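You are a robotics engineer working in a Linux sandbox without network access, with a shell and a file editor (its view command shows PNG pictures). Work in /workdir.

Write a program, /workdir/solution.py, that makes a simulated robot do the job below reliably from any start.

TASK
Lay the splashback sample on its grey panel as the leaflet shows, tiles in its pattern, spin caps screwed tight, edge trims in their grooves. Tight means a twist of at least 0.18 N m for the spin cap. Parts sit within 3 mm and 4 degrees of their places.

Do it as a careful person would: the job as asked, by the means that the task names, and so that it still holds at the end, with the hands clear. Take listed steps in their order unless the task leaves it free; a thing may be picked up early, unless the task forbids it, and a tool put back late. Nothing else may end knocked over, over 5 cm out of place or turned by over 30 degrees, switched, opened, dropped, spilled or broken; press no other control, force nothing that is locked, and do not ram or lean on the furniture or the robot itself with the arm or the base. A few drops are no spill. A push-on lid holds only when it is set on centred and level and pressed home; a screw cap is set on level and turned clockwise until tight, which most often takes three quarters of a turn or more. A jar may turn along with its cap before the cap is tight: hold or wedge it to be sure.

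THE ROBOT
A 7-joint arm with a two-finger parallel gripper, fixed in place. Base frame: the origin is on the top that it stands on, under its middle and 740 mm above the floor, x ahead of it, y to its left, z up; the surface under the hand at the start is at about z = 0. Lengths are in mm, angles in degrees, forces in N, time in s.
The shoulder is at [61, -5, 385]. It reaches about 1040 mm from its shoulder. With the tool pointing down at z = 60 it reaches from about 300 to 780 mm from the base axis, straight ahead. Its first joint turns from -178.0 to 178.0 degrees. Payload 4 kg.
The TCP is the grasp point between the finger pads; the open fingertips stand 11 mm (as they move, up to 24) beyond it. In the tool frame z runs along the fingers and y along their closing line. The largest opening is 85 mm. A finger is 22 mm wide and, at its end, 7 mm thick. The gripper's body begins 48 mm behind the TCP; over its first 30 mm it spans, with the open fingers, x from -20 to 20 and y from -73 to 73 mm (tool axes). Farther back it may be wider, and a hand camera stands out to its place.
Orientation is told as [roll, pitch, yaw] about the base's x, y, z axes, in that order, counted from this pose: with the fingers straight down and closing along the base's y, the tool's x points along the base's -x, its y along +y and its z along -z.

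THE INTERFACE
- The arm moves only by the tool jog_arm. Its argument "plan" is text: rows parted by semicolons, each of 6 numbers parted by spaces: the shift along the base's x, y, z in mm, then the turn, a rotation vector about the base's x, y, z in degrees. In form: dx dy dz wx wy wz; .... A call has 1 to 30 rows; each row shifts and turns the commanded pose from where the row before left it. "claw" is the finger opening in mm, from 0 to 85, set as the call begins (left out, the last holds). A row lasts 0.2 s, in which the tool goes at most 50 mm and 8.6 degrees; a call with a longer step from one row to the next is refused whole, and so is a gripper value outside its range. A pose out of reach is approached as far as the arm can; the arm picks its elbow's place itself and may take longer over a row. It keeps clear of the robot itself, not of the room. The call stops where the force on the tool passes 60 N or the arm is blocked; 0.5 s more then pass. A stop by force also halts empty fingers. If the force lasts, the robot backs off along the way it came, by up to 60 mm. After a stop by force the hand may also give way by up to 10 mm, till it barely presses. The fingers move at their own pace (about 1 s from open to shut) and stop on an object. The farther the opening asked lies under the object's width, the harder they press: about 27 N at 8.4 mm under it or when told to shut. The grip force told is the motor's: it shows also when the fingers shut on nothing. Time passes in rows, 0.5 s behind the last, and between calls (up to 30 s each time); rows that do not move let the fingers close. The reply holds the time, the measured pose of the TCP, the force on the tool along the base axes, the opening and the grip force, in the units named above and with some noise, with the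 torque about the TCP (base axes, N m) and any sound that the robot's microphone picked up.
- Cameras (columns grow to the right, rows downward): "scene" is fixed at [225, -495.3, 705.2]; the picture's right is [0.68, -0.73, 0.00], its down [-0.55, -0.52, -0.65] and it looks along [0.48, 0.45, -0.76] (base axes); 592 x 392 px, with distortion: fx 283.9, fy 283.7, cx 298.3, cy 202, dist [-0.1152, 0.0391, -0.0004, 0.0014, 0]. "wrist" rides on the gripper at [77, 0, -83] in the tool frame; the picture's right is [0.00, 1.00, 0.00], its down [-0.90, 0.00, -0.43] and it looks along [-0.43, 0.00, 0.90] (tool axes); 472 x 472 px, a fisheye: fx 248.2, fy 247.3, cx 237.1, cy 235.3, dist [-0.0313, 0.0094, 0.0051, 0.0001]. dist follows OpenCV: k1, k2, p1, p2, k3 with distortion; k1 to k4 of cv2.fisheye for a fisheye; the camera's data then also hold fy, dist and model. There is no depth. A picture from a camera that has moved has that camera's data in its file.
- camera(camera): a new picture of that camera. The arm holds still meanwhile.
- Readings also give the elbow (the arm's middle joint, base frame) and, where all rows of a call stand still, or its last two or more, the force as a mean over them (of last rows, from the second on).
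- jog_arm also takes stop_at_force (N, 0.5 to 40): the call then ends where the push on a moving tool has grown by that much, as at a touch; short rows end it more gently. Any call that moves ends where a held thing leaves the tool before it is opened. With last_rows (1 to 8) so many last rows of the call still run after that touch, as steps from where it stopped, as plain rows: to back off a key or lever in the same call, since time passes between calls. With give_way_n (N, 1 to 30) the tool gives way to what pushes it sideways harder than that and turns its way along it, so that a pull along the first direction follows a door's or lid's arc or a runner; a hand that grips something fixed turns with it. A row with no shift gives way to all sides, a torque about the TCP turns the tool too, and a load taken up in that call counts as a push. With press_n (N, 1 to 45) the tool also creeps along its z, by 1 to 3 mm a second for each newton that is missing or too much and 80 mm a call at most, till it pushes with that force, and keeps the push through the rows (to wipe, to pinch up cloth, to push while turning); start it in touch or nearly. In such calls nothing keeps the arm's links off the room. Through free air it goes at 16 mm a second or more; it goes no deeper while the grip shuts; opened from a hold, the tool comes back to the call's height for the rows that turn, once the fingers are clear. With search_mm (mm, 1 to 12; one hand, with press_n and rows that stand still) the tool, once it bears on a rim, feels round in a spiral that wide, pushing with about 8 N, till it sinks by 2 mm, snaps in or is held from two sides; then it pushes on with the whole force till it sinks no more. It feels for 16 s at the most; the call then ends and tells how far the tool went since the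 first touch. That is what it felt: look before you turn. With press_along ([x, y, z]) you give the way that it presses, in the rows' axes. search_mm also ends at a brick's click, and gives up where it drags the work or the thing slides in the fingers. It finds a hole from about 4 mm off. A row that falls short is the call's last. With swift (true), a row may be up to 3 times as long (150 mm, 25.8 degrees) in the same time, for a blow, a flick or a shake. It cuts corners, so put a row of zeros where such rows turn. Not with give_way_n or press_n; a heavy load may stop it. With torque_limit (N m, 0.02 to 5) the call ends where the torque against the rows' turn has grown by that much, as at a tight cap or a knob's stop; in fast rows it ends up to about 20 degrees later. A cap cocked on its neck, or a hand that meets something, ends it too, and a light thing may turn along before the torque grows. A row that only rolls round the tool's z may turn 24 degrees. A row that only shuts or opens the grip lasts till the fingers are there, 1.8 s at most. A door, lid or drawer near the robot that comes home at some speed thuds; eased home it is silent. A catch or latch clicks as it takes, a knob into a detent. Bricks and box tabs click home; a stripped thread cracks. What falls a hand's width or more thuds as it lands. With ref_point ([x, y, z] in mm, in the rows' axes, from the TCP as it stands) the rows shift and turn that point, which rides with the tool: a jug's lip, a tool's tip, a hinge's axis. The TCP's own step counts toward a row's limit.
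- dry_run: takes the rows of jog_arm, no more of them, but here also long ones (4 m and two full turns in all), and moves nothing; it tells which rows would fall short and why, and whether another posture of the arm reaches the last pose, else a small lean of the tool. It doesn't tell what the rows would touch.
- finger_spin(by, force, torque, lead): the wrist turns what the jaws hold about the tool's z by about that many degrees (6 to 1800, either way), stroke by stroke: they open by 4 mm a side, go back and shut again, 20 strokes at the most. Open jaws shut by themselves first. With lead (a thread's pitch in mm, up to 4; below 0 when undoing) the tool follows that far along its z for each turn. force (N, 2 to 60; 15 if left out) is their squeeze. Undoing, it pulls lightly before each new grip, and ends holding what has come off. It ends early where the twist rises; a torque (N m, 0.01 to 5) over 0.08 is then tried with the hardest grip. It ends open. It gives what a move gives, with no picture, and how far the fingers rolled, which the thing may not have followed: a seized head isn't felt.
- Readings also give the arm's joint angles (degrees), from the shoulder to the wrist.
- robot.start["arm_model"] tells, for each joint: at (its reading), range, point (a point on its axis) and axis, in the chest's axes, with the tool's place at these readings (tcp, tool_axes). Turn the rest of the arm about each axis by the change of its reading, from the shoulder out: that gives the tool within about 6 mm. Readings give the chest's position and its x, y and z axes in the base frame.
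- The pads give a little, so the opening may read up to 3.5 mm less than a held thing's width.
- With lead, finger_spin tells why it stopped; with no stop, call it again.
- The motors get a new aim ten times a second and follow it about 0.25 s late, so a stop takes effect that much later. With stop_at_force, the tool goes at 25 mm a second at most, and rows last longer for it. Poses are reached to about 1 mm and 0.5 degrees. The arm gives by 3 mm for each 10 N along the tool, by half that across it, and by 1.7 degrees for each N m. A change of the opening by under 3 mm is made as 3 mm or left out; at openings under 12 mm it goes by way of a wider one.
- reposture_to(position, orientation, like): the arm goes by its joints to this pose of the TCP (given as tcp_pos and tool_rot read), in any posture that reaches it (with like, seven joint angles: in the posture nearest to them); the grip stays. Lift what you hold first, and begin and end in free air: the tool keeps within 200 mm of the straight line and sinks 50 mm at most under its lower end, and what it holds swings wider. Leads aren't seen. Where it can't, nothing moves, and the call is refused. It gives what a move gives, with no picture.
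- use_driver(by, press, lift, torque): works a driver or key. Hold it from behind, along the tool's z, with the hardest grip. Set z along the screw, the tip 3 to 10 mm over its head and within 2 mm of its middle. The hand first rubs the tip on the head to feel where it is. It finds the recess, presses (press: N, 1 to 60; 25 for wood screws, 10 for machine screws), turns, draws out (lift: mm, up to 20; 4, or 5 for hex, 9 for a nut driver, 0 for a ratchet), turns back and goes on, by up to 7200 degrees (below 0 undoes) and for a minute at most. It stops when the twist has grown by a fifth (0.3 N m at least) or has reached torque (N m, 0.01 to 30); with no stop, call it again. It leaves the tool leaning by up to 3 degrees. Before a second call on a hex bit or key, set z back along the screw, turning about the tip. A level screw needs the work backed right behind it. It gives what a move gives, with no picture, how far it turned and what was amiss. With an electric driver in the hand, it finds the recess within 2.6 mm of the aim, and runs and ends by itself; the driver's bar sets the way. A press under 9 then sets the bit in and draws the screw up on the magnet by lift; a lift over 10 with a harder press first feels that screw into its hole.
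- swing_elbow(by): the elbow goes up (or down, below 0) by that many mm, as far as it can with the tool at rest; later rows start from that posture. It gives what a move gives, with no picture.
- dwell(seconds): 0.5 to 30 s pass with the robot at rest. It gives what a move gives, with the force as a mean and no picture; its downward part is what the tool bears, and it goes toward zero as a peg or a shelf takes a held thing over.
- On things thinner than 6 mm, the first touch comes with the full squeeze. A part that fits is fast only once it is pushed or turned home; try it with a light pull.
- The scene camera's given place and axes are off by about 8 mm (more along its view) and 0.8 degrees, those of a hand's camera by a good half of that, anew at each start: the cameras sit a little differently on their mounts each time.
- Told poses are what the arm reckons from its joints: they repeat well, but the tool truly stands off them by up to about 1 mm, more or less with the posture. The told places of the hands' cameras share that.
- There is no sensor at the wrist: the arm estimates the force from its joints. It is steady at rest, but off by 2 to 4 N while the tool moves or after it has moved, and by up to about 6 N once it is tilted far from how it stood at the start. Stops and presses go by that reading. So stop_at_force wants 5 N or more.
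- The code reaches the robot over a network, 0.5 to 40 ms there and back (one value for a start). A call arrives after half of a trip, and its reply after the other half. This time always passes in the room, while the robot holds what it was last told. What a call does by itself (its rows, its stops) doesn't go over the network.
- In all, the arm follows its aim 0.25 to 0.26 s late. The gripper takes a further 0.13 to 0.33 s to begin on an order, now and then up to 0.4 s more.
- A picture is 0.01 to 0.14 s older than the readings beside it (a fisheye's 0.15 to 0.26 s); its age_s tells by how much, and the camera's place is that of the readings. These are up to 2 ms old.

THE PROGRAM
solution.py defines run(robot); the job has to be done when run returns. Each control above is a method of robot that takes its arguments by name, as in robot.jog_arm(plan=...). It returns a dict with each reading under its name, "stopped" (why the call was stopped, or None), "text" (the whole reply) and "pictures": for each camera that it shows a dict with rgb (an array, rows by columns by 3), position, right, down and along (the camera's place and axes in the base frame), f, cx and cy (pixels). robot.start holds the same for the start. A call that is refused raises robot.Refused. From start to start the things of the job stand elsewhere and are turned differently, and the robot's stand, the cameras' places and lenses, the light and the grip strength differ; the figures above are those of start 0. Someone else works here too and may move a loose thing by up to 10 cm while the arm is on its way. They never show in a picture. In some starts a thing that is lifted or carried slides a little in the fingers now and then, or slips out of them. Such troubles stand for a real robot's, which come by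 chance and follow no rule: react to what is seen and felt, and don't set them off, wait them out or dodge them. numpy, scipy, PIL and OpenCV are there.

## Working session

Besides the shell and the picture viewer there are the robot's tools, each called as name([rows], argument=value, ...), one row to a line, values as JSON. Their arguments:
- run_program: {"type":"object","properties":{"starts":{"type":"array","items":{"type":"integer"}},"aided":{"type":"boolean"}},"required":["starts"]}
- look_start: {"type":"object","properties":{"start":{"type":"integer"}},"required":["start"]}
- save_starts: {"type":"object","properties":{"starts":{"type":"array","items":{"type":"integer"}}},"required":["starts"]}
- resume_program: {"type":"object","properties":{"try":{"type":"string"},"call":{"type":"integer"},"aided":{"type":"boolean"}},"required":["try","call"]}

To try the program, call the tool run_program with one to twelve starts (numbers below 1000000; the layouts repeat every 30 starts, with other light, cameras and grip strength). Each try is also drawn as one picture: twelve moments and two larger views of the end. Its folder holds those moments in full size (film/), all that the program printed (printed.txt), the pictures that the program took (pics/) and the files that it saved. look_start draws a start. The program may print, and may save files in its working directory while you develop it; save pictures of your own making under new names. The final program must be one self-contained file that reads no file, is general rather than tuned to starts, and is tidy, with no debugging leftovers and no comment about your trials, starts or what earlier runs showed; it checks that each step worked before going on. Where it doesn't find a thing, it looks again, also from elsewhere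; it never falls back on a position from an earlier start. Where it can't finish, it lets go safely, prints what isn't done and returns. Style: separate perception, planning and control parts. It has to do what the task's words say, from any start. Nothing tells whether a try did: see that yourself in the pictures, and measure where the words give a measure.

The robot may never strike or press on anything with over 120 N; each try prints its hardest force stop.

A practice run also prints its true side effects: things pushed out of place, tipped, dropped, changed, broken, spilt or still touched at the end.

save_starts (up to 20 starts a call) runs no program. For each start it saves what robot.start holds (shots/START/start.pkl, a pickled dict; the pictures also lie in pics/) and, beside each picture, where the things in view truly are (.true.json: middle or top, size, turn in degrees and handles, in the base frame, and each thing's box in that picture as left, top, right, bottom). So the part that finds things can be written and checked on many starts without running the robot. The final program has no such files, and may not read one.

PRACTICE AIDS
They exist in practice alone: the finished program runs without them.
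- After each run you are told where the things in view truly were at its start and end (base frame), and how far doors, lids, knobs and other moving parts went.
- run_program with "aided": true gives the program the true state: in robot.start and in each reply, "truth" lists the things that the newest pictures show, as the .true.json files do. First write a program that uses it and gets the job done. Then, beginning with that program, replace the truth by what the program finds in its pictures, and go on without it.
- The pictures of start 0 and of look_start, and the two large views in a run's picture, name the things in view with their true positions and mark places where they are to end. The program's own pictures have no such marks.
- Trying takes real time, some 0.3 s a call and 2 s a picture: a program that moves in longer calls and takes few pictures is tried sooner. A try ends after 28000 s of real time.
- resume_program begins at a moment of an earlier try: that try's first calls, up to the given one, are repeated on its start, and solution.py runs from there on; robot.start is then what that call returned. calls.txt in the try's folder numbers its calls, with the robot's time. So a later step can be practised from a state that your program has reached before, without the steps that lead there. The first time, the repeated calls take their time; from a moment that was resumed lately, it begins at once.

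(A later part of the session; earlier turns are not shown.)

```bash
cd /workdir && for s in 175 151; do echo "..... $s"; grep -B26 -A16 -m1 "put down long trim" runs/018_start$s/trace.txt | cut -c1-170; done
```

```text
..... 175
# sight 0.64 [ 0.12 -0.64  0.01 -0.    0.01 -0.09]
   1350 repo 2459.6 [366.7, -308.4, 163.1] [-0.1, 32.0, -1.7] F [-0.3, 0.2, -2.6] M -0.08 g 24.9 38.9 [-22, 54, 22, 81, 2, 74, -143]   
   1351 repo 2467.5 [339.3, 9.8, 245.4] [-0.1, 0.2, 178.6] F [-0.8, 0.6, -0.5] M 0.04 g 24.9 38.9 [1, 11, -1, 130, 0, 39, -3]   
   1352 repo 2470.2 [359.5, 134.0, 249.1] [11.4, -28.9, -89.8] F [-0.3, 0.7, -0.5] M -0.15 g 24.9 38.5 [40, 26, -13, 118, 38, 60, 15]   
   1353 repo 2472.8 [284.4, 440.7, 298.2] [-0.1, -58.1, 0.0] F [0.0, -1.1, -1.5] M 0.03 g 24.9 38.8 [80, 40, -22, 106, 74, 79, 35]   
   1354 repo 2474.1 [283.9, 440.9, 208.9] [-0.1, -58.1, -0.1] F [-0.5, -0.2, -1.0] M 0.14 g 24.9 38.2 [82, 51, -19, 107, 79, 76, 23]   
   pic 234
# sight 0.39 [-7.16  0.32 -4.3  -0.11 -0.01  0.47]
   1357 repo 2476.0 [284.3, 439.9, 200.7] [-0.9, -57.9, 0.7] F [-1.1, 0.1, 1.3] M -0.06 g 24.9 39.1 [82, 52, -19, 107, 80, 76, 23]   
   pic 235
# sight 0.44 [-0.19  0.47  0.02  0.07 -0.03  0.04]
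   1360 jog_ 2478.7 [344.1, 439.9, 192.7] [-1.0, -57.8, 1.1] F [-0.1, 0.3, -0.9] M -0.11 g 24.9 39.6    
   pic 236
# sight 0.52 [-0.16  0.34  0.02  0.12 -0.03 -0.13]
   1363 jog_ 2480.8 [344.2, 439.5, 186.2] [-0.3, -58.0, 0.4] F [-0.6, 0.5, -1.0] M -0.14 g 24.9 38.9    
   1364 jog_ 2482.9 [344.6, 440.0, 175.8] [-0.2, -58.1, 0.4] F [-0.4, -1.6, 1.9] M 0.16 g 24.9 38.4  {'stop_at_force': 6.0} stopped in row 8: the force on the tool change
   1365 jog_ 2484.2 [344.2, 439.7, 175.7] [-0.1, -58.3, 0.2] F [-1.1, -1.0, 0.9] M -0.01 g 24.9 39.0  {'stop_at_force': 6.0} stopped in row 4: the force on the tool chang
   1366 jog_ 2485.5 [344.1, 439.9, 175.8] [-0.5, -57.9, 0.6] F [-0.6, 0.1, 0.9] M -0.07 g 40.7 0.0  {'claw': 41.0}   
   1367 jog_ 2487.8 [284.4, 439.9, 212.4] [-0.4, -57.9, 0.6] F [-1.4, -1.7, 0.8] M -0.01 g 40.7 0.0    
   1368 jog_ 2489.3 [284.4, 439.8, 212.1] [-0.5, -57.9, 0.6] F [-1.6, -1.7, 0.7] M -0.01 g 85.1 0.0  {'claw': 85.0}   
   1369 repo 2492.1 [284.7, 317.7, 140.2] [6.3, -30.0, -60.6] F [0.4, -0.4, -0.2] M -0.14 g 85.1 0.1 [68, 46, -10, 106, 40, 56, 14]   
   1370 repo 2494.8 [327.6, 374.1, 137.3] [0.0, 0.2, -120.0] F [-1.1, 0.7, -0.7] M 0.05 g 85.1 0.0 [54, 41, 0, 103, 0, 35, 6]   
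   1371 dwel 2495.8 [327.3, 374.0, 137.3] [0.0, 0.1, -119.9] F [-1.1, 0.4, -0.5] M 0.01 g 85.1 0.0  {'seconds': 0.5}   heard: thud
   pic 237
   1373 repo 2501.2 [398.8, 430.8, 97.4] [0.0, -0.1, -30.0] F [-1.3, -0.1, -0.3] M 0.06 g 85.1 0.0 [51, 53, -2, 84, 3, 43, 96]   
   pic 238
# put down long trim [366.41 440.23 170.59] None
# ===== long trim 1375
   1376 repo 2514.1 [447.9, 416.5, 177.2] [0.0, -0.1, -30.0] F [-1.6, 1.2, -0.6] M -0.23 g 85.1 0.0 [46, 48, -2, 77, 2, 55, 102]   
   pic 239
   1379 repo 2521.0 [308.2, 417.3, 137.2] [0.1, 0.0, -120.0] F [-1.3, 0.0, -1.1] M -0.05 g 85.1 0.0 [60, 43, 1, 98, -1, 39, 1]   
   pic 240
   1382 repo 2538.9 [386.0, 118.2, 148.7] [0.0, -0.1, 87.4] F [-0.4, 0.8, -1.5] M -0.15 g 85.1 0.0 [21, 31, 2, 125, -3, 24, -109]   
   pic 241
   1385 repo 2544.3 [368.4, 232.0, 148.9] [0.1, -0.3, 177.4] F [-0.1, 0.7, -1.4] M -0.19 g 85.1 0.0 [37, 34, 0, 117, -1, 29, -39]   
   pic 242
   1388 repo 2550.1 [395.8, 343.9, 148.6] [0.0, -0.3, -92.8] F [-0.7, 0.9, -0.2] M 0.17 g 85.1 0.0 [44, 42, -2, 98, 2, 40, 40]   
   pic 243
   1391 repo 2557.0 [412.8, 230.5, 148.8] [-0.1, 0.1, -2.7] F [-0.2, 0.6, -0.3] M -0.22 g 85.1 0.1 [31, 37, -3, 110, 3, 33, 141]   
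   pic 244
# examined long trim False 0.67 [390.75 230.87  72.02] 6.19 None
# ===== long trim 1393
   1394 repo 2561.5 [367.4, 285.3, 177.3] [0.1, 0.0, 0.0] F [-0.7, 0.9, -1.1] M -0.15 g 85.1 0.1 [44, 33, 2, 110, -2, 37, 139]   
..... 151
   1320 repo 2422.7 [463.2, -376.7, 163.6] [0.1, 20.0, 6.6] F [1.1, -0.8, -0.5] M 0.01 g 24.8 21.7 [-34, 57, 3, 63, 11, 75, -141]   
   1321 repo 2426.8 [310.9, -137.1, 215.5] [0.2, 0.1, 66.2] F [0.3, 0.2, -1.3] M 0.07 g 24.4 22.0 [-29, 16, 0, 131, 0, 33, -86]   
   1322 repo 2435.3 [327.3, 91.4, 215.5] [0.1, 0.0, -90.6] F [1.1, 1.2, -2.3] M 0.0 g 24.4 21.4 [17, 16, -2, 132, 1, 32, 70]   
   1323 repo 2438.2 [329.3, 109.1, 223.5] [-17.6, -34.4, -37.7] F [0.5, 0.6, -1.8] M -0.12 g 24.4 21.7 [47, 30, -11, 124, 43, 59, 45]   
   1324 repo 2441.0 [338.8, 391.1, 292.2] [-0.3, -70.1, -0.1] F [1.2, -1.1, -5.1] M 0.08 g 24.4 22.2 [77, 45, -21, 116, 86, 86, 20]   
   1325 repo 2442.4 [338.8, 391.5, 190.4] [-0.1, -70.1, -0.4] F [1.1, -0.6, -3.3] M 0.23 g 24.4 21.9 [79, 60, -17, 115, 91, 85, 7]   
   pic 210
# sight 0.47 [-6.67  0.54 -2.4  -0.04 -0.    0.27]
   1328 repo 2444.4 [339.2, 390.0, 184.0] [-0.3, -70.1, -0.2] F [0.7, -0.2, -3.6] M 0.09 g 24.4 22.1 [79, 61, -17, 115, 91, 85, 6]   
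   pic 211
# sight 0.50 [ 0.07  0.19  0.02 -0.07 -0.04  0.34]
   1331 jog_ 2447.2 [405.2, 390.1, 187.4] [-1.8, -70.1, 1.4] F [0.1, 0.3, -3.8] M -0.14 g 24.4 22.5    
   pic 212
# sight 0.52 [ 0.03 -0.08  0.01  0.05 -0.03 -0.05]
   1334 jog_ 2449.2 [404.9, 390.2, 181.3] [-1.7, -70.1, 1.4] F [1.4, 0.2, -3.4] M 0.09 g 24.4 21.3    
   1335 jog_ 2451.9 [405.1, 389.6, 167.6] [-1.8, -70.2, 1.3] F [1.5, 1.1, -2.4] M -0.12 g 24.4 22.5  {'stop_at_force': 6.0} stopped in row 11: the force on the tool chang
   1336 jog_ 2453.1 [405.1, 389.4, 167.5] [-1.7, -70.3, 1.1] F [1.3, -0.6, -3.8] M 0.02 g 24.4 21.6  {'stop_at_force': 6.0} stopped in row 3: the force on the tool change
   1337 jog_ 2454.4 [405.1, 389.4, 167.6] [-1.8, -69.8, 1.3] F [1.4, 0.9, -3.9] M -0.17 g 41.6 0.0  {'claw': 41.0}   
   1338 jog_ 2456.7 [338.2, 390.5, 192.1] [-1.8, -69.7, 1.3] F [1.9, 1.0, -3.2] M -0.23 g 41.6 0.1    
   1339 jog_ 2458.3 [338.9, 390.7, 191.5] [-1.9, -69.7, 1.3] F [2.2, 0.7, -3.2] M -0.13 g 85.2 0.0  {'claw': 85.0}   
   1340 repo 2461.3 [329.6, 226.3, 130.4] [3.1, -41.3, -63.6] F [1.4, 0.1, -2.0] M -0.13 g 85.2 0.1 [62, 50, -9, 109, 46, 60, 11]   
   1341 repo 2464.3 [388.5, 323.0, 137.2] [0.0, -0.4, -119.9] F [0.9, 0.2, -0.5] M -0.05 g 85.2 0.2 [44, 41, -1, 103, 1, 36, 15]   
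   1342 dwel 2465.3 [388.5, 323.0, 137.3] [0.0, -0.4, -119.9] F [0.9, 0.3, -0.6] M -0.06 g 85.2 0.2  {'seconds': 0.5}   heard: thud
   pic 213
   1344 repo 2470.8 [463.5, 384.6, 97.0] [-0.2, 0.0, -30.2] F [1.3, 0.4, -0.9] M 0.19 g 85.2 0.0 [44, 54, 2, 82, -2, 44, 108]   
   pic 214
# put down long trim [427.32 389.39 166.79] None
# ===== long trim 1346
   1347 repo 2490.1 [458.7, 367.1, 177.6] [-0.1, 0.0, -30.2] F [0.5, 1.6, 0.4] M -0.01 g 85.2 0.1 [43, 45, 0, 84, 0, 51, 108]   
   pic 215
   1350 repo 2497.1 [320.6, 369.4, 137.2] [0.0, 0.1, -120.0] F [1.0, 0.7, -0.4] M 0.15 g 85.2 0.1 [55, 40, 0, 105, -1, 35, 6]   
   pic 216
# TROUBLE there is no clear way
# ===== long trim 1352
   1353 jog_ 2507.5 [320.7, 369.5, 137.1] [0.0, 0.0, -120.0] F [1.1, 0.8, -0.7] M 0.16 g 85.2 0.0  {'claw': 85.0}   
   1354 jog_ 2508.2 [320.7, 369.5, 137.1] [0.0, 0.0, -120.0] F [0.9, 0.8, -0.8] M 0.16 g 85.2 0.1     
   1355 jog_ 2509.0 [320.7, 369.5, 137.1] [0.0, 0.0, -120.0] F [1.0, 0.6, -0.7] M 0.17 g 85.2 0.0  {'claw': 85.0}   
   1356 repo 2510.4 [282.2, 302.6, 136.8] [0.0, 0.2, -120.0] F [-0.2, 0.9, 0.3] M 0.16 g 84.8 0.0 [54, 35, 0, 120, 0, 25, 7]   
   pic 217
   1359 repo 2516.9 [353.3, 360.7, 96.7] [-0.1, 0.1, -30.1] F [0.7, 0.4, 0.0] M 0.21 g 85.2 0.1 [50, 46, -2, 103, 2, 31, 97]   
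   pic 218
   1362 repo 2526.2 [325.2, 157.5, 155.8] [0.0, 0.1, -30.1] F [0.9, 1.3, -1.9] M 0.11 g 85.2 0.1 [28, 28, -3, 131, 3, 21, 116]   
   pic 219
```

View /workdir/runs/018_start175/film.png

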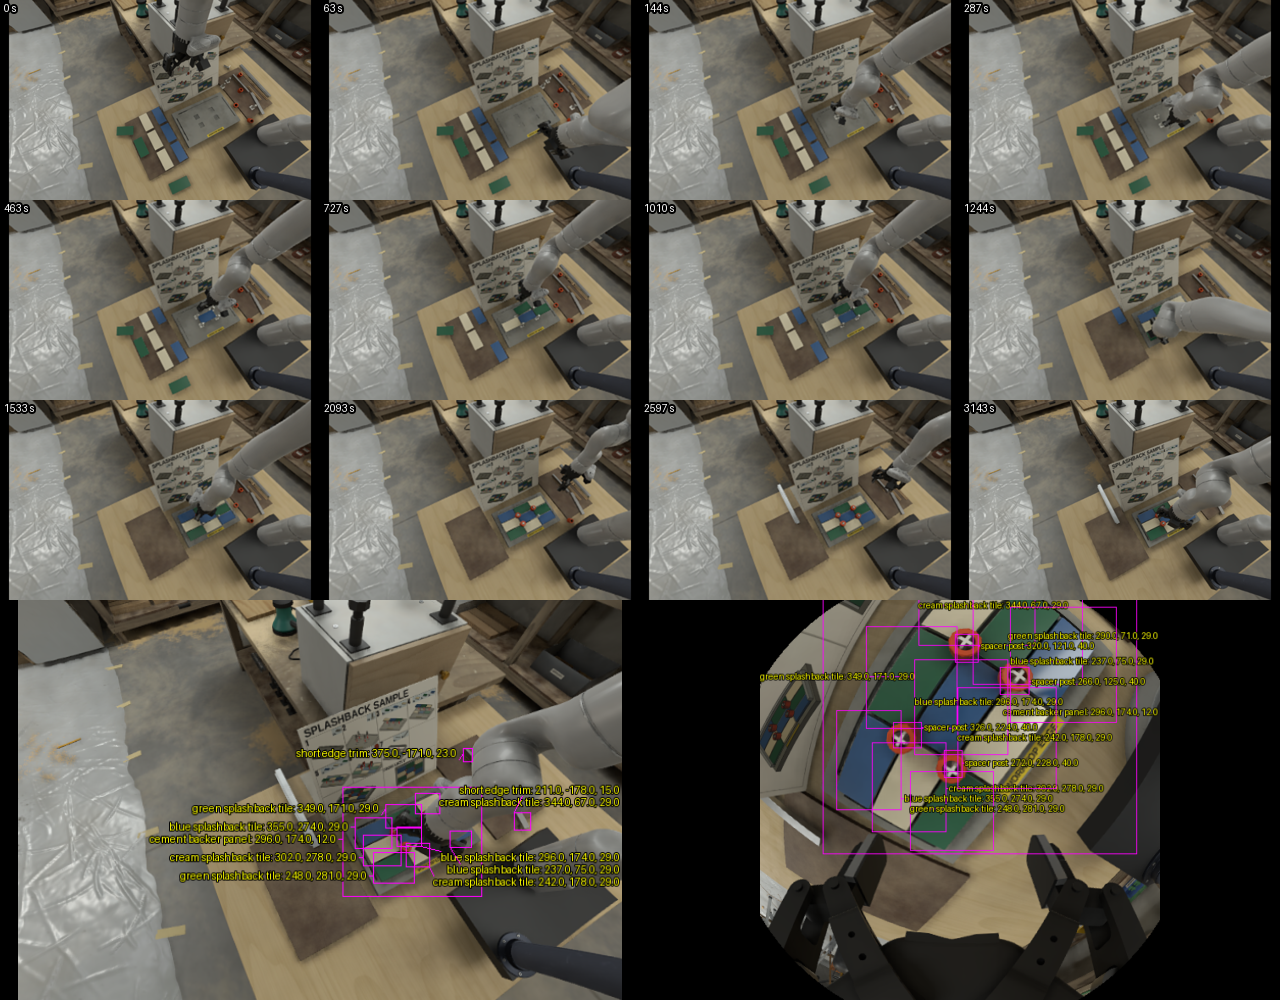

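```bash
cd /workdir && wc -l src/*.py && cat src/a_head.py src/b_shapes.py
```

```text
    90 src/a_head.py
   278 src/b_shapes.py
   107 src/c_cam.py
    87 src/d_fit.py
   136 src/e_find.py
   408 src/f_room.py
    69 src/k_kin.py
    93 src/l_route.py
   171 src/m_grasp.py
   238 src/n_plan.py
   124 src/p_arm.py
   471 src/r_job.py
    64 src/x_exp.py
     9 src/z_run.py
  2345 total
"""Lay the splashback sample: posts, three rows of tiles, spin caps, edge trims.

Lengths are in mm, angles in degrees, poses are 4 x 4 matrices in the base frame.
The file has five parts: geometry, perception, planning, control and the job itself.
"""
import collections
import functools
import itertools

import cv2
import numpy as np
from scipy import ndimage
from scipy.optimize import least_squares, linear_sum_assignment
from scipy.spatial.transform import Rotation

# ======================================================================== geometry

X, Y, Z = np.eye(3)
TOOL_DOWN = np.diag([-1.0, 1.0, -1.0])


def unit(v):
    v = np.asarray(v, float)
    return v / (np.linalg.norm(v, axis=-1, keepdims=True) + 1e-12)


def turn(axis, degrees=1.0):
    """Rotation matrix for the rotation vector axis * degrees."""
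    return Rotation.from_rotvec(np.asarray(axis, float) * degrees, degrees=True).as_matrix()


def turn_vector(R):
    return Rotation.from_matrix(R).as_rotvec(degrees=True)


def pose(p=(0, 0, 0), R=np.eye(3)):
    T = np.eye(4)
    T[:3, :3], T[:3, 3] = R, p
    return T


def flat_pose(x, y, z, yaw):
    return pose((x, y, z), turn(Z, yaw))


def inverse(T):
    return pose(-T[:3, :3].T @ T[:3, 3], T[:3, :3].T)


def apply(T, points):
    return np.asarray(points, float) @ T[:3, :3].T + T[:3, 3]


def shifted(T, d):
    """The pose moved along the base axes."""
    return pose(T[:3, 3] + d, T[:3, :3])


def yaw_of(T):
    return np.degrees(np.arctan2(T[1, 0], T[0, 0]))


def tilt_of(T):
    return np.degrees(np.arccos(np.clip(T[2, 2], -1, 1)))


def difference(A, B):
    """Shift and rotation vector, in base axes, that take pose A to pose B."""
    return np.r_[B[:3, 3] - A[:3, 3], turn_vector(B[:3, :3] @ A[:3, :3].T)]


def apart(A, B):
    """Distance and angle between two poses."""
    d = difference(A, B)
    return np.linalg.norm(d[:3]), np.linalg.norm(d[3:])


def between(A, B, share):
    d = difference(A, B) * share
    return pose(A[:3, 3] + d[:3], turn(d[3:]) @ A[:3, :3])


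def pointing_down(p, yaw):
    return pose(p, turn(Z, yaw) @ TOOL_DOWN)


def fingertip(gap):
    """How far the fingertips stand beyond the TCP; they swing forward as they shut."""
    return np.sqrt(57.15 ** 2 - (gap / 2 - 5.3) ** 2) - 32.4


class Box:
    """A box: its pose and half its size."""
    CORNERS = np.array(list(itertools.product((-1, 1), repeat=3)), float)

    def __init__(self, T, half):
        self.T, self.half = T, np.array(half, float)
        reach = np.abs(T[:3, :3]) @ self.half
        self.low, self.high = T[:3, 3] - reach, T[:3, 3] + reach

    @staticmethod
    def span(x, y, z):
        ends = np.array([x, y, z], float)
        return Box(pose(ends.mean(1)), np.abs(ends[:, 1] - ends[:, 0]) / 2)

    @staticmethod
    def bar(a, b, width, thickness):
        """A bar between two points (y, z) of the plane x = 0."""
        d = np.subtract(b, a)
        R = turn(X, -np.degrees(np.arctan2(d[0], d[1])))
        return Box(pose(np.r_[0, np.add(a, b) / 2], R), (width / 2, thickness / 2, np.hypot(*d) / 2 + thickness / 2))

    def moved(self, T):
        return Box(T @ self.T, self.half)

    def grown(self, margin):
        return Box(self.T, self.half + margin)

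    def corners(self):
        return apply(self.T, self.CORNERS * self.half)

    def _grid(self, step, bounds):
        ticks = [np.linspace(-1, 1, int(np.ceil(2 * h / step)) + 1) for h in self.half]
        grid = np.stack(np.meshgrid(*ticks), -1).reshape(-1, 3)
        return apply(self.T, grid[np.sum(np.abs(grid) > 0.999, 1) >= bounds] * self.half)

    def outline(self, step):
        return self._grid(step, 2)

    def surface(self, step):
        return self._grid(step, 1)

    def distance(self, points):
        """Signed distance of the points from the box."""
        d = np.abs((points - self.T[:3, 3]) @ self.T[:3, :3]) - self.half
        return np.linalg.norm(np.maximum(d, 0), axis=-1) + np.minimum(d.max(-1), 0)

    def hides(self, points, eye):
        """Whether the box lies between the eye and each point."""
        local, eye = apply(inverse(self.T), points), apply(inverse(self.T), eye)
        half, ray = self.half - 0.15, eye - local + 1e-9
        a, b = (-half - local) / ray, (half - local) / ray
        return np.maximum(np.minimum(a, b).max(1), 0) < np.minimum(np.maximum(a, b).min(1), 1)


def clearance(points, boxes, enough=30.0):
    """The least distance of the points from the table and the boxes, or `enough` if it is more."""
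    least = min(enough, points[:, 2].min())
    low, high = points.min(0), points.max(0)
    for box in boxes:
        margin = max(least, 0)
        if np.all(box.low - margin < high) and np.all(box.high + margin > low):
            near = points[points[:, 2] < box.high[2] + margin]
            least = min(least, box.distance(near).min(initial=least))
    return least


CAMERA, CAMERA_AXIS = np.array([77.0, 0.0, -83.0]), np.array([-0.43, 0.0, 0.90])     # the hand's camera, in the tool frame


@functools.lru_cache(None)
def hand_boxes(gap):
    """The hand in the tool frame: pads, finger links, body, then the three things fixed to the wrist."""
    tip, y = fingertip(gap), gap / 2
    knuckle = np.array([y + 7.4, tip - 50])
    crank = np.array([65.0 + 3 * (85 - gap) / 85, -92 + 0.27 * (85 - gap)])
    boxes = []
    for s in (1, -1):
        mirror = np.array([s, 1])
        boxes += [Box.span((-11, 11), (s * y, s * (y + 7.3)), (tip - 38, tip)),
                  Box.span((-8, 8), (s * (y + 7), s * (y + 13.5)), (tip - 45, tip - 9)),
                  Box.bar(mirror * knuckle, mirror * (knuckle + [18, -7]), 30, 15),
                  Box.bar(mirror * knuckle, mirror * [12.7, -83], 39, 13),
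                  Box.bar(mirror * (knuckle + [18, -7]), mirror * crank, 36, 14)]
    return boxes + [Box.span((-30, 30), (-43, 43), (-100, -68)), Box.span((-39, 39), (-45, 45), (-175, -84)),
                    Box.span((38, 104), (-24, 24), (-122, -72)), Box.span((-60, -38), (-30, 30), (-140, -82)),
                    Box.span((38, 92), (-48, 48), (-185, -135))]


class Shape:
    """A rigid thing: boxes for its bulk, and points on the edges that a camera can see.

    Each edge point has a direction along the edge, the normals of its two faces, a direction in
    which the picture gets brighter, and one that leads into its first face if that is wide and of
    one colour. The last two are zero where they are not known.
    """

    def __init__(self, name, boxes, step=2.0):
        self.name, self.boxes, self.step = name, boxes, step
        self.hiders, self.bore = boxes, 0.0
        self.edges = np.zeros((0, 6, 3))
        self.rounded = np.zeros(0, bool)
        self.beyond = np.zeros((0, 3))      # points just off its ends, where its colour must stop
        self.ends = self.ridge = None       # of a trim, shapes with just the edges at its ends, and those of a tongue on its top
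        self.ups = np.r_[np.eye(3), -np.eye(3)]     # the directions that may point up when it rests on a level floor

    def points(self):
        return np.concatenate([box.surface(5.0) for box in self.boxes])

    def middle(self):
        return (self.points.min(0) + self.points.max(0)) / 2

    def stands_tall(self, T):
        return np.ptp(self.points @ T[2, :3]) > 90

    def skin(self, T):
        """Points well inside the faces that look up when the thing lies at the pose T."""
        axis = np.argmax(np.abs(T[2, :3]) * (1, 1, 2.5 if self.name == "tile" else 1))
        up, points = np.eye(3)[axis] * np.sign(T[2, axis]), []
        for box in self.boxes:
            inner = Box(box.T, np.maximum(box.half - 2.5, 0.01)).surface(max(4.0, box.half.max() / 6))
            height = inner @ up
            points.append(inner[height > height.max() - 0.1] + 2 * up)
        points = np.concatenate(points)
        return apply(T, points[np.hypot(*points[:, :2].T) >= self.bore])

    def slope(self, T):
        """The angle between the pose T and the nearest one in which the thing can rest on a level floor."""
        return np.degrees(np.arccos(min(np.max(self.ups @ T[2, :3]), 1)))

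    def resting_turn(self, T):
        up = T[:3, :3] @ self.ups[np.argmax(self.ups @ T[2, :3])]
        return turn(unit(np.cross(up, Z)), self.slope(T)) @ T[:3, :3]

    def resting(self, R, x, y, floor):
        """The pose in which it is turned by R, with its middle over (x, y) and its lowest point on the floor."""
        middle = R @ self.middle
        return pose((x - middle[0], y - middle[1], floor - np.min(self.points @ R[2])), R)

    def line(self, a, b, face=Z, other=Z, brighter=(0, 0, 0), inward=(0, 0, 0), rounded=False):
        a, b = np.array(a, float), np.array(b, float)
        count = max(1, int(round(np.linalg.norm(b - a) / self.step)))
        points = a + np.outer((np.arange(count) + 0.5) / count, b - a)
        rest = np.tile([unit(b - a), face, other, brighter, inward], (count, 1, 1))
        self.edges = np.r_[self.edges, np.concatenate([points[:, None], rest], 1)]
        self.rounded = np.r_[self.rounded, np.full(count, rounded)]

    def rectangle(self, x, y, z, dark=False, plain=False):
        """The outline of a flat mark, which may be darker than its surroundings, or wide and of one colour."""
        for s, u, v in zip((-1, 1), x, y):
            self.line((u, y[0], z), (u, y[1], z), brighter=dark * s * X, inward=plain * -s * X)
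            self.line((x[0], v, z), (x[1], v, z), brighter=dark * s * Y, inward=plain * -s * Y)

    def box_edges(self, box, keep=lambda middle: True, bevel=0.0):
        """The box's edges; with a bevel, the two faces at an edge each end that much short of it."""
        for axis, s, t in itertools.product(range(3), (-1, 1), (-1, 1)):
            along, u, v = np.roll(np.eye(3), -axis, 0) * [[1], [s], [t]]
            middle, reach = box.T[:3, 3] + (u + v) * box.half, along * (box.half - bevel)
            for face, other, inward in ((u, u, v), (v, v, u)) if bevel else ((u, v, u),):
                if keep(middle):
                    self.line(middle - bevel * inward - reach, middle - bevel * inward + reach, face, other)

    def visible(self, eye):
        """The edge points that show from the eye, which is given in the thing's frame."""
        sight = unit(eye - self.edges[:, 0])
        a, b = np.sum(sight * self.edges[:, 2], 1), np.sum(sight * self.edges[:, 3], 1)
        edges = self.edges.copy()
        edges[a < 0.25, 5] = 0
        edges = edges[np.where(self.rounded, a * b < 0, np.maximum(a, b) > 0.12)]
        for box in self.hiders:
            edges = edges[~box.hides(edges[:, 0], eye)]
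        return edges


# The panel's frame lies in its top face: x along it, y from the worktop edge to the leaflet.
# A part's frame lies in the middle of its underside, with z up and x along its length.
PANEL_TOP, TRAY_TOP, POCKET, POCKET_DEPTH = 24.0, 9.0, 27.2, 5.0
PITCH = np.array([104.0, 54.0])
POCKETS = [PITCH * (i, j) / 2 for j in (1, -1) for i in (-1, 1)]
SHORT_GROOVES, LONG_GROOVE, GROOVE_WIDTH = [(-161.1, -0.8), (161.1, -0.8)], (0, 85.9), 4.2
POST_HEIGHT, TILE_HEIGHT, CAP_HEIGHT, TRIM_HEIGHT, TONGUE = 43.0, 10.0, 24.8, 25.0, 5.0
BISCUIT = 3.0                       # a tile's sides are bare up to this height
UPSET = pose(Z * (TRIM_HEIGHT + TONGUE), turn(X, 180))      # leaves a trim's bar in place, with the tongue on its other side
SHEET = pose(R=turn(X, 60))         # the leaflet's face, from the middle of its foot


def panel_shape():
    shape = Shape("panel", [Box.span((-175, 175), (-105, 105), (-PANEL_TOP, 0))], 3.0)
    ends = np.array([-0.5, 0.5])
    for x, y in POCKETS:
        shape.rectangle(x + POCKET * ends, y + POCKET * ends, 0, dark=True)
    for x, y in SHORT_GROOVES:
        shape.rectangle(x + GROOVE_WIDTH * ends, y + 136.8 * ends, 0, dark=True)
    shape.rectangle(281.3 * ends, LONG_GROOVE[1] + GROOVE_WIDTH * ends, 0, dark=True)
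    shape.rectangle((-55.4, 55.4), (-102.7, -88.2), 0)
    shape.step = 6.0
    shape.rectangle((-175.3, 175.3), (-105, 105.1), 0)
    return shape


def leaflet_shape():
    shape = Shape("leaflet", [], 10.0)
    shape.rectangle((-214.5, 214.5), (0, 305), 0)
    shape.step = 3.0
    shape.rectangle((45, 161), (13, 82.5), 0, dark=True)
    shape.edges = shape.edges @ SHEET[:3, :3].T
    return shape


def post_shape():
    base, arm, tip, half, neck = Box.span((-13, 13), (-13, 13), (0, 4)), 7.0, 5.6, 1.5, POST_HEIGHT - 2.5
    shape = Shape("post", [base, Box.span((-arm, arm), (-half, half), (4, POST_HEIGHT)),
                           Box.span((-half, half), (-arm, arm), (4, POST_HEIGHT))], 1.2)
    shape.hiders = [base] + [Box(box.T, box.half - np.where(box.half > 2, 1.0, 0)) for box in shape.boxes[1:]]
    shape.ups = unit([Z] + [u - Z * (13 - arm) / (neck - 4) for u in (X, Y, -X, -Y)])
    shape.box_edges(base)
    for u, v in ((X, Y), (Y, X), (-X, Y), (-Y, X)):
        top = Z * POST_HEIGHT
        shape.line(u * tip - v * half + top, u * tip + v * half + top, Z, Z, -u)
        for side in (v, -v):
            shape.line((u + side) * half + top, u * tip + side * half + top, Z, Z, -side)
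            shape.line(u * arm + side * half + Z * 4, u * arm + side * half + Z * neck, u, side)
    return shape


def cap_shape():
    shape = Shape("cap", [Box(flat_pose(0, 0, CAP_HEIGHT / 2, yaw), (13.2, 4.6, CAP_HEIGHT / 2)) for yaw in (0, 45, 90, 135)], 3.0)
    shape.hiders, shape.bore = [], 9.0
    count = 32
    for angle in np.arange(count) * 360 / count:
        out, before, after = (turn(Z, angle + k * 180 / count) @ X for k in (0, -1, 1))
        side = np.cross(Z, out)
        for up, z in ((Z, CAP_HEIGHT), (-Z, 0)):
            shape.line(out * 13.55 - side + Z * z, out * 13.55 + side + Z * z, up, out)
            shape.line(out * 8.4 - side + Z * z, out * 8.4 + side + Z * z, up, up, out)
        shape.line(out * 13.8, out * 13.8 + Z * CAP_HEIGHT, before, after, rounded=True)
    return shape


def tile_shape():
    shape = Shape("tile", [Box.span((-50, 50), (-25, 25), (0, TILE_HEIGHT))], 2.5)
    shape.box_edges(shape.boxes[0], lambda middle: 1 < middle[2] < TILE_HEIGHT - 1, bevel=0.3)
    for out, along in ((X * 49.6, Y * 24.6), (-X * 49.6, Y * 24.6), (Y * 24.6, X * 49.6), (-Y * 24.6, X * 49.6)):
        for z, face, inward in ((TILE_HEIGHT - 0.15, Z, -out), (BISCUIT, out, 0 * out), (0.15, -Z, -out)):
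            middle = out + Z * z + unit(out) * 0.3 * (z < TILE_HEIGHT - 1)
            shape.line(middle - along, middle + along, unit(face), unit(out), inward=unit(inward))
    return shape


def trim_shape(name, length, tongue):
    shape = Shape(name, [Box.span((-length / 2, length / 2), (-6, 6), (TONGUE, TRIM_HEIGHT)),
                         Box.span((-tongue / 2, tongue / 2), (-1.5, 1.5), (0, TONGUE))], 2.5)
    shape.box_edges(shape.boxes[0], bevel=0.35)
    shape.box_edges(shape.boxes[1], lambda middle: middle[2] < TONGUE - 1)
    shape.beyond = np.array([(s * (length / 2 + d), 0, 20) for s in (-1, 1) for d in (7, 12, 17)])
    shape.ends = Shape("ends", shape.boxes, 0.7)
    shape.ends.box_edges(shape.boxes[0], bevel=0.35)
    edges = shape.ends.edges[np.abs(shape.ends.edges[:, 0, 0]) > length / 2 - 5]
    shape.ends.edges, shape.ends.rounded = edges, np.zeros(len(edges), bool)
    shape.ridge = Shape("ridge", [], 2.5)
    for y in (-1.5, 1.5):
        shape.ridge.line((-tongue / 2, y, TRIM_HEIGHT + TONGUE), (tongue / 2, y, TRIM_HEIGHT + TONGUE))
    return shape


def tray_shape(racks):
    shape = Shape("tray", [Box.span((-114.5, 114.5), (-167.5, 167.5), (0, TRAY_TOP))], 4.0)
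    shape.box_edges(shape.boxes[0], lambda middle: middle[2] > TRAY_TOP - 1)
    for x, y in racks:      # two rails, and between them the level at which a trim's tongue hangs
        shape.boxes += [Box.span((x - 7.5, x + 7.5), y, (TRAY_TOP, TRAY_TOP + 6)), Box.span((x - 2, x + 2), y, (TRAY_TOP, TRAY_TOP + 1))]
    return shape


PANEL, LEAFLET, POST, CAP, TILE = panel_shape(), leaflet_shape(), post_shape(), cap_shape(), tile_shape()
SHORT_TRIM, LONG_TRIM = trim_shape("short trim", 156, 136), trim_shape("long trim", 300, 280)
TILE_TRAY, PARTS_TRAY = tray_shape([]), tray_shape([(7, (-10, 110)), (52, (-110, 10)), (97, (-130, 130))])
```

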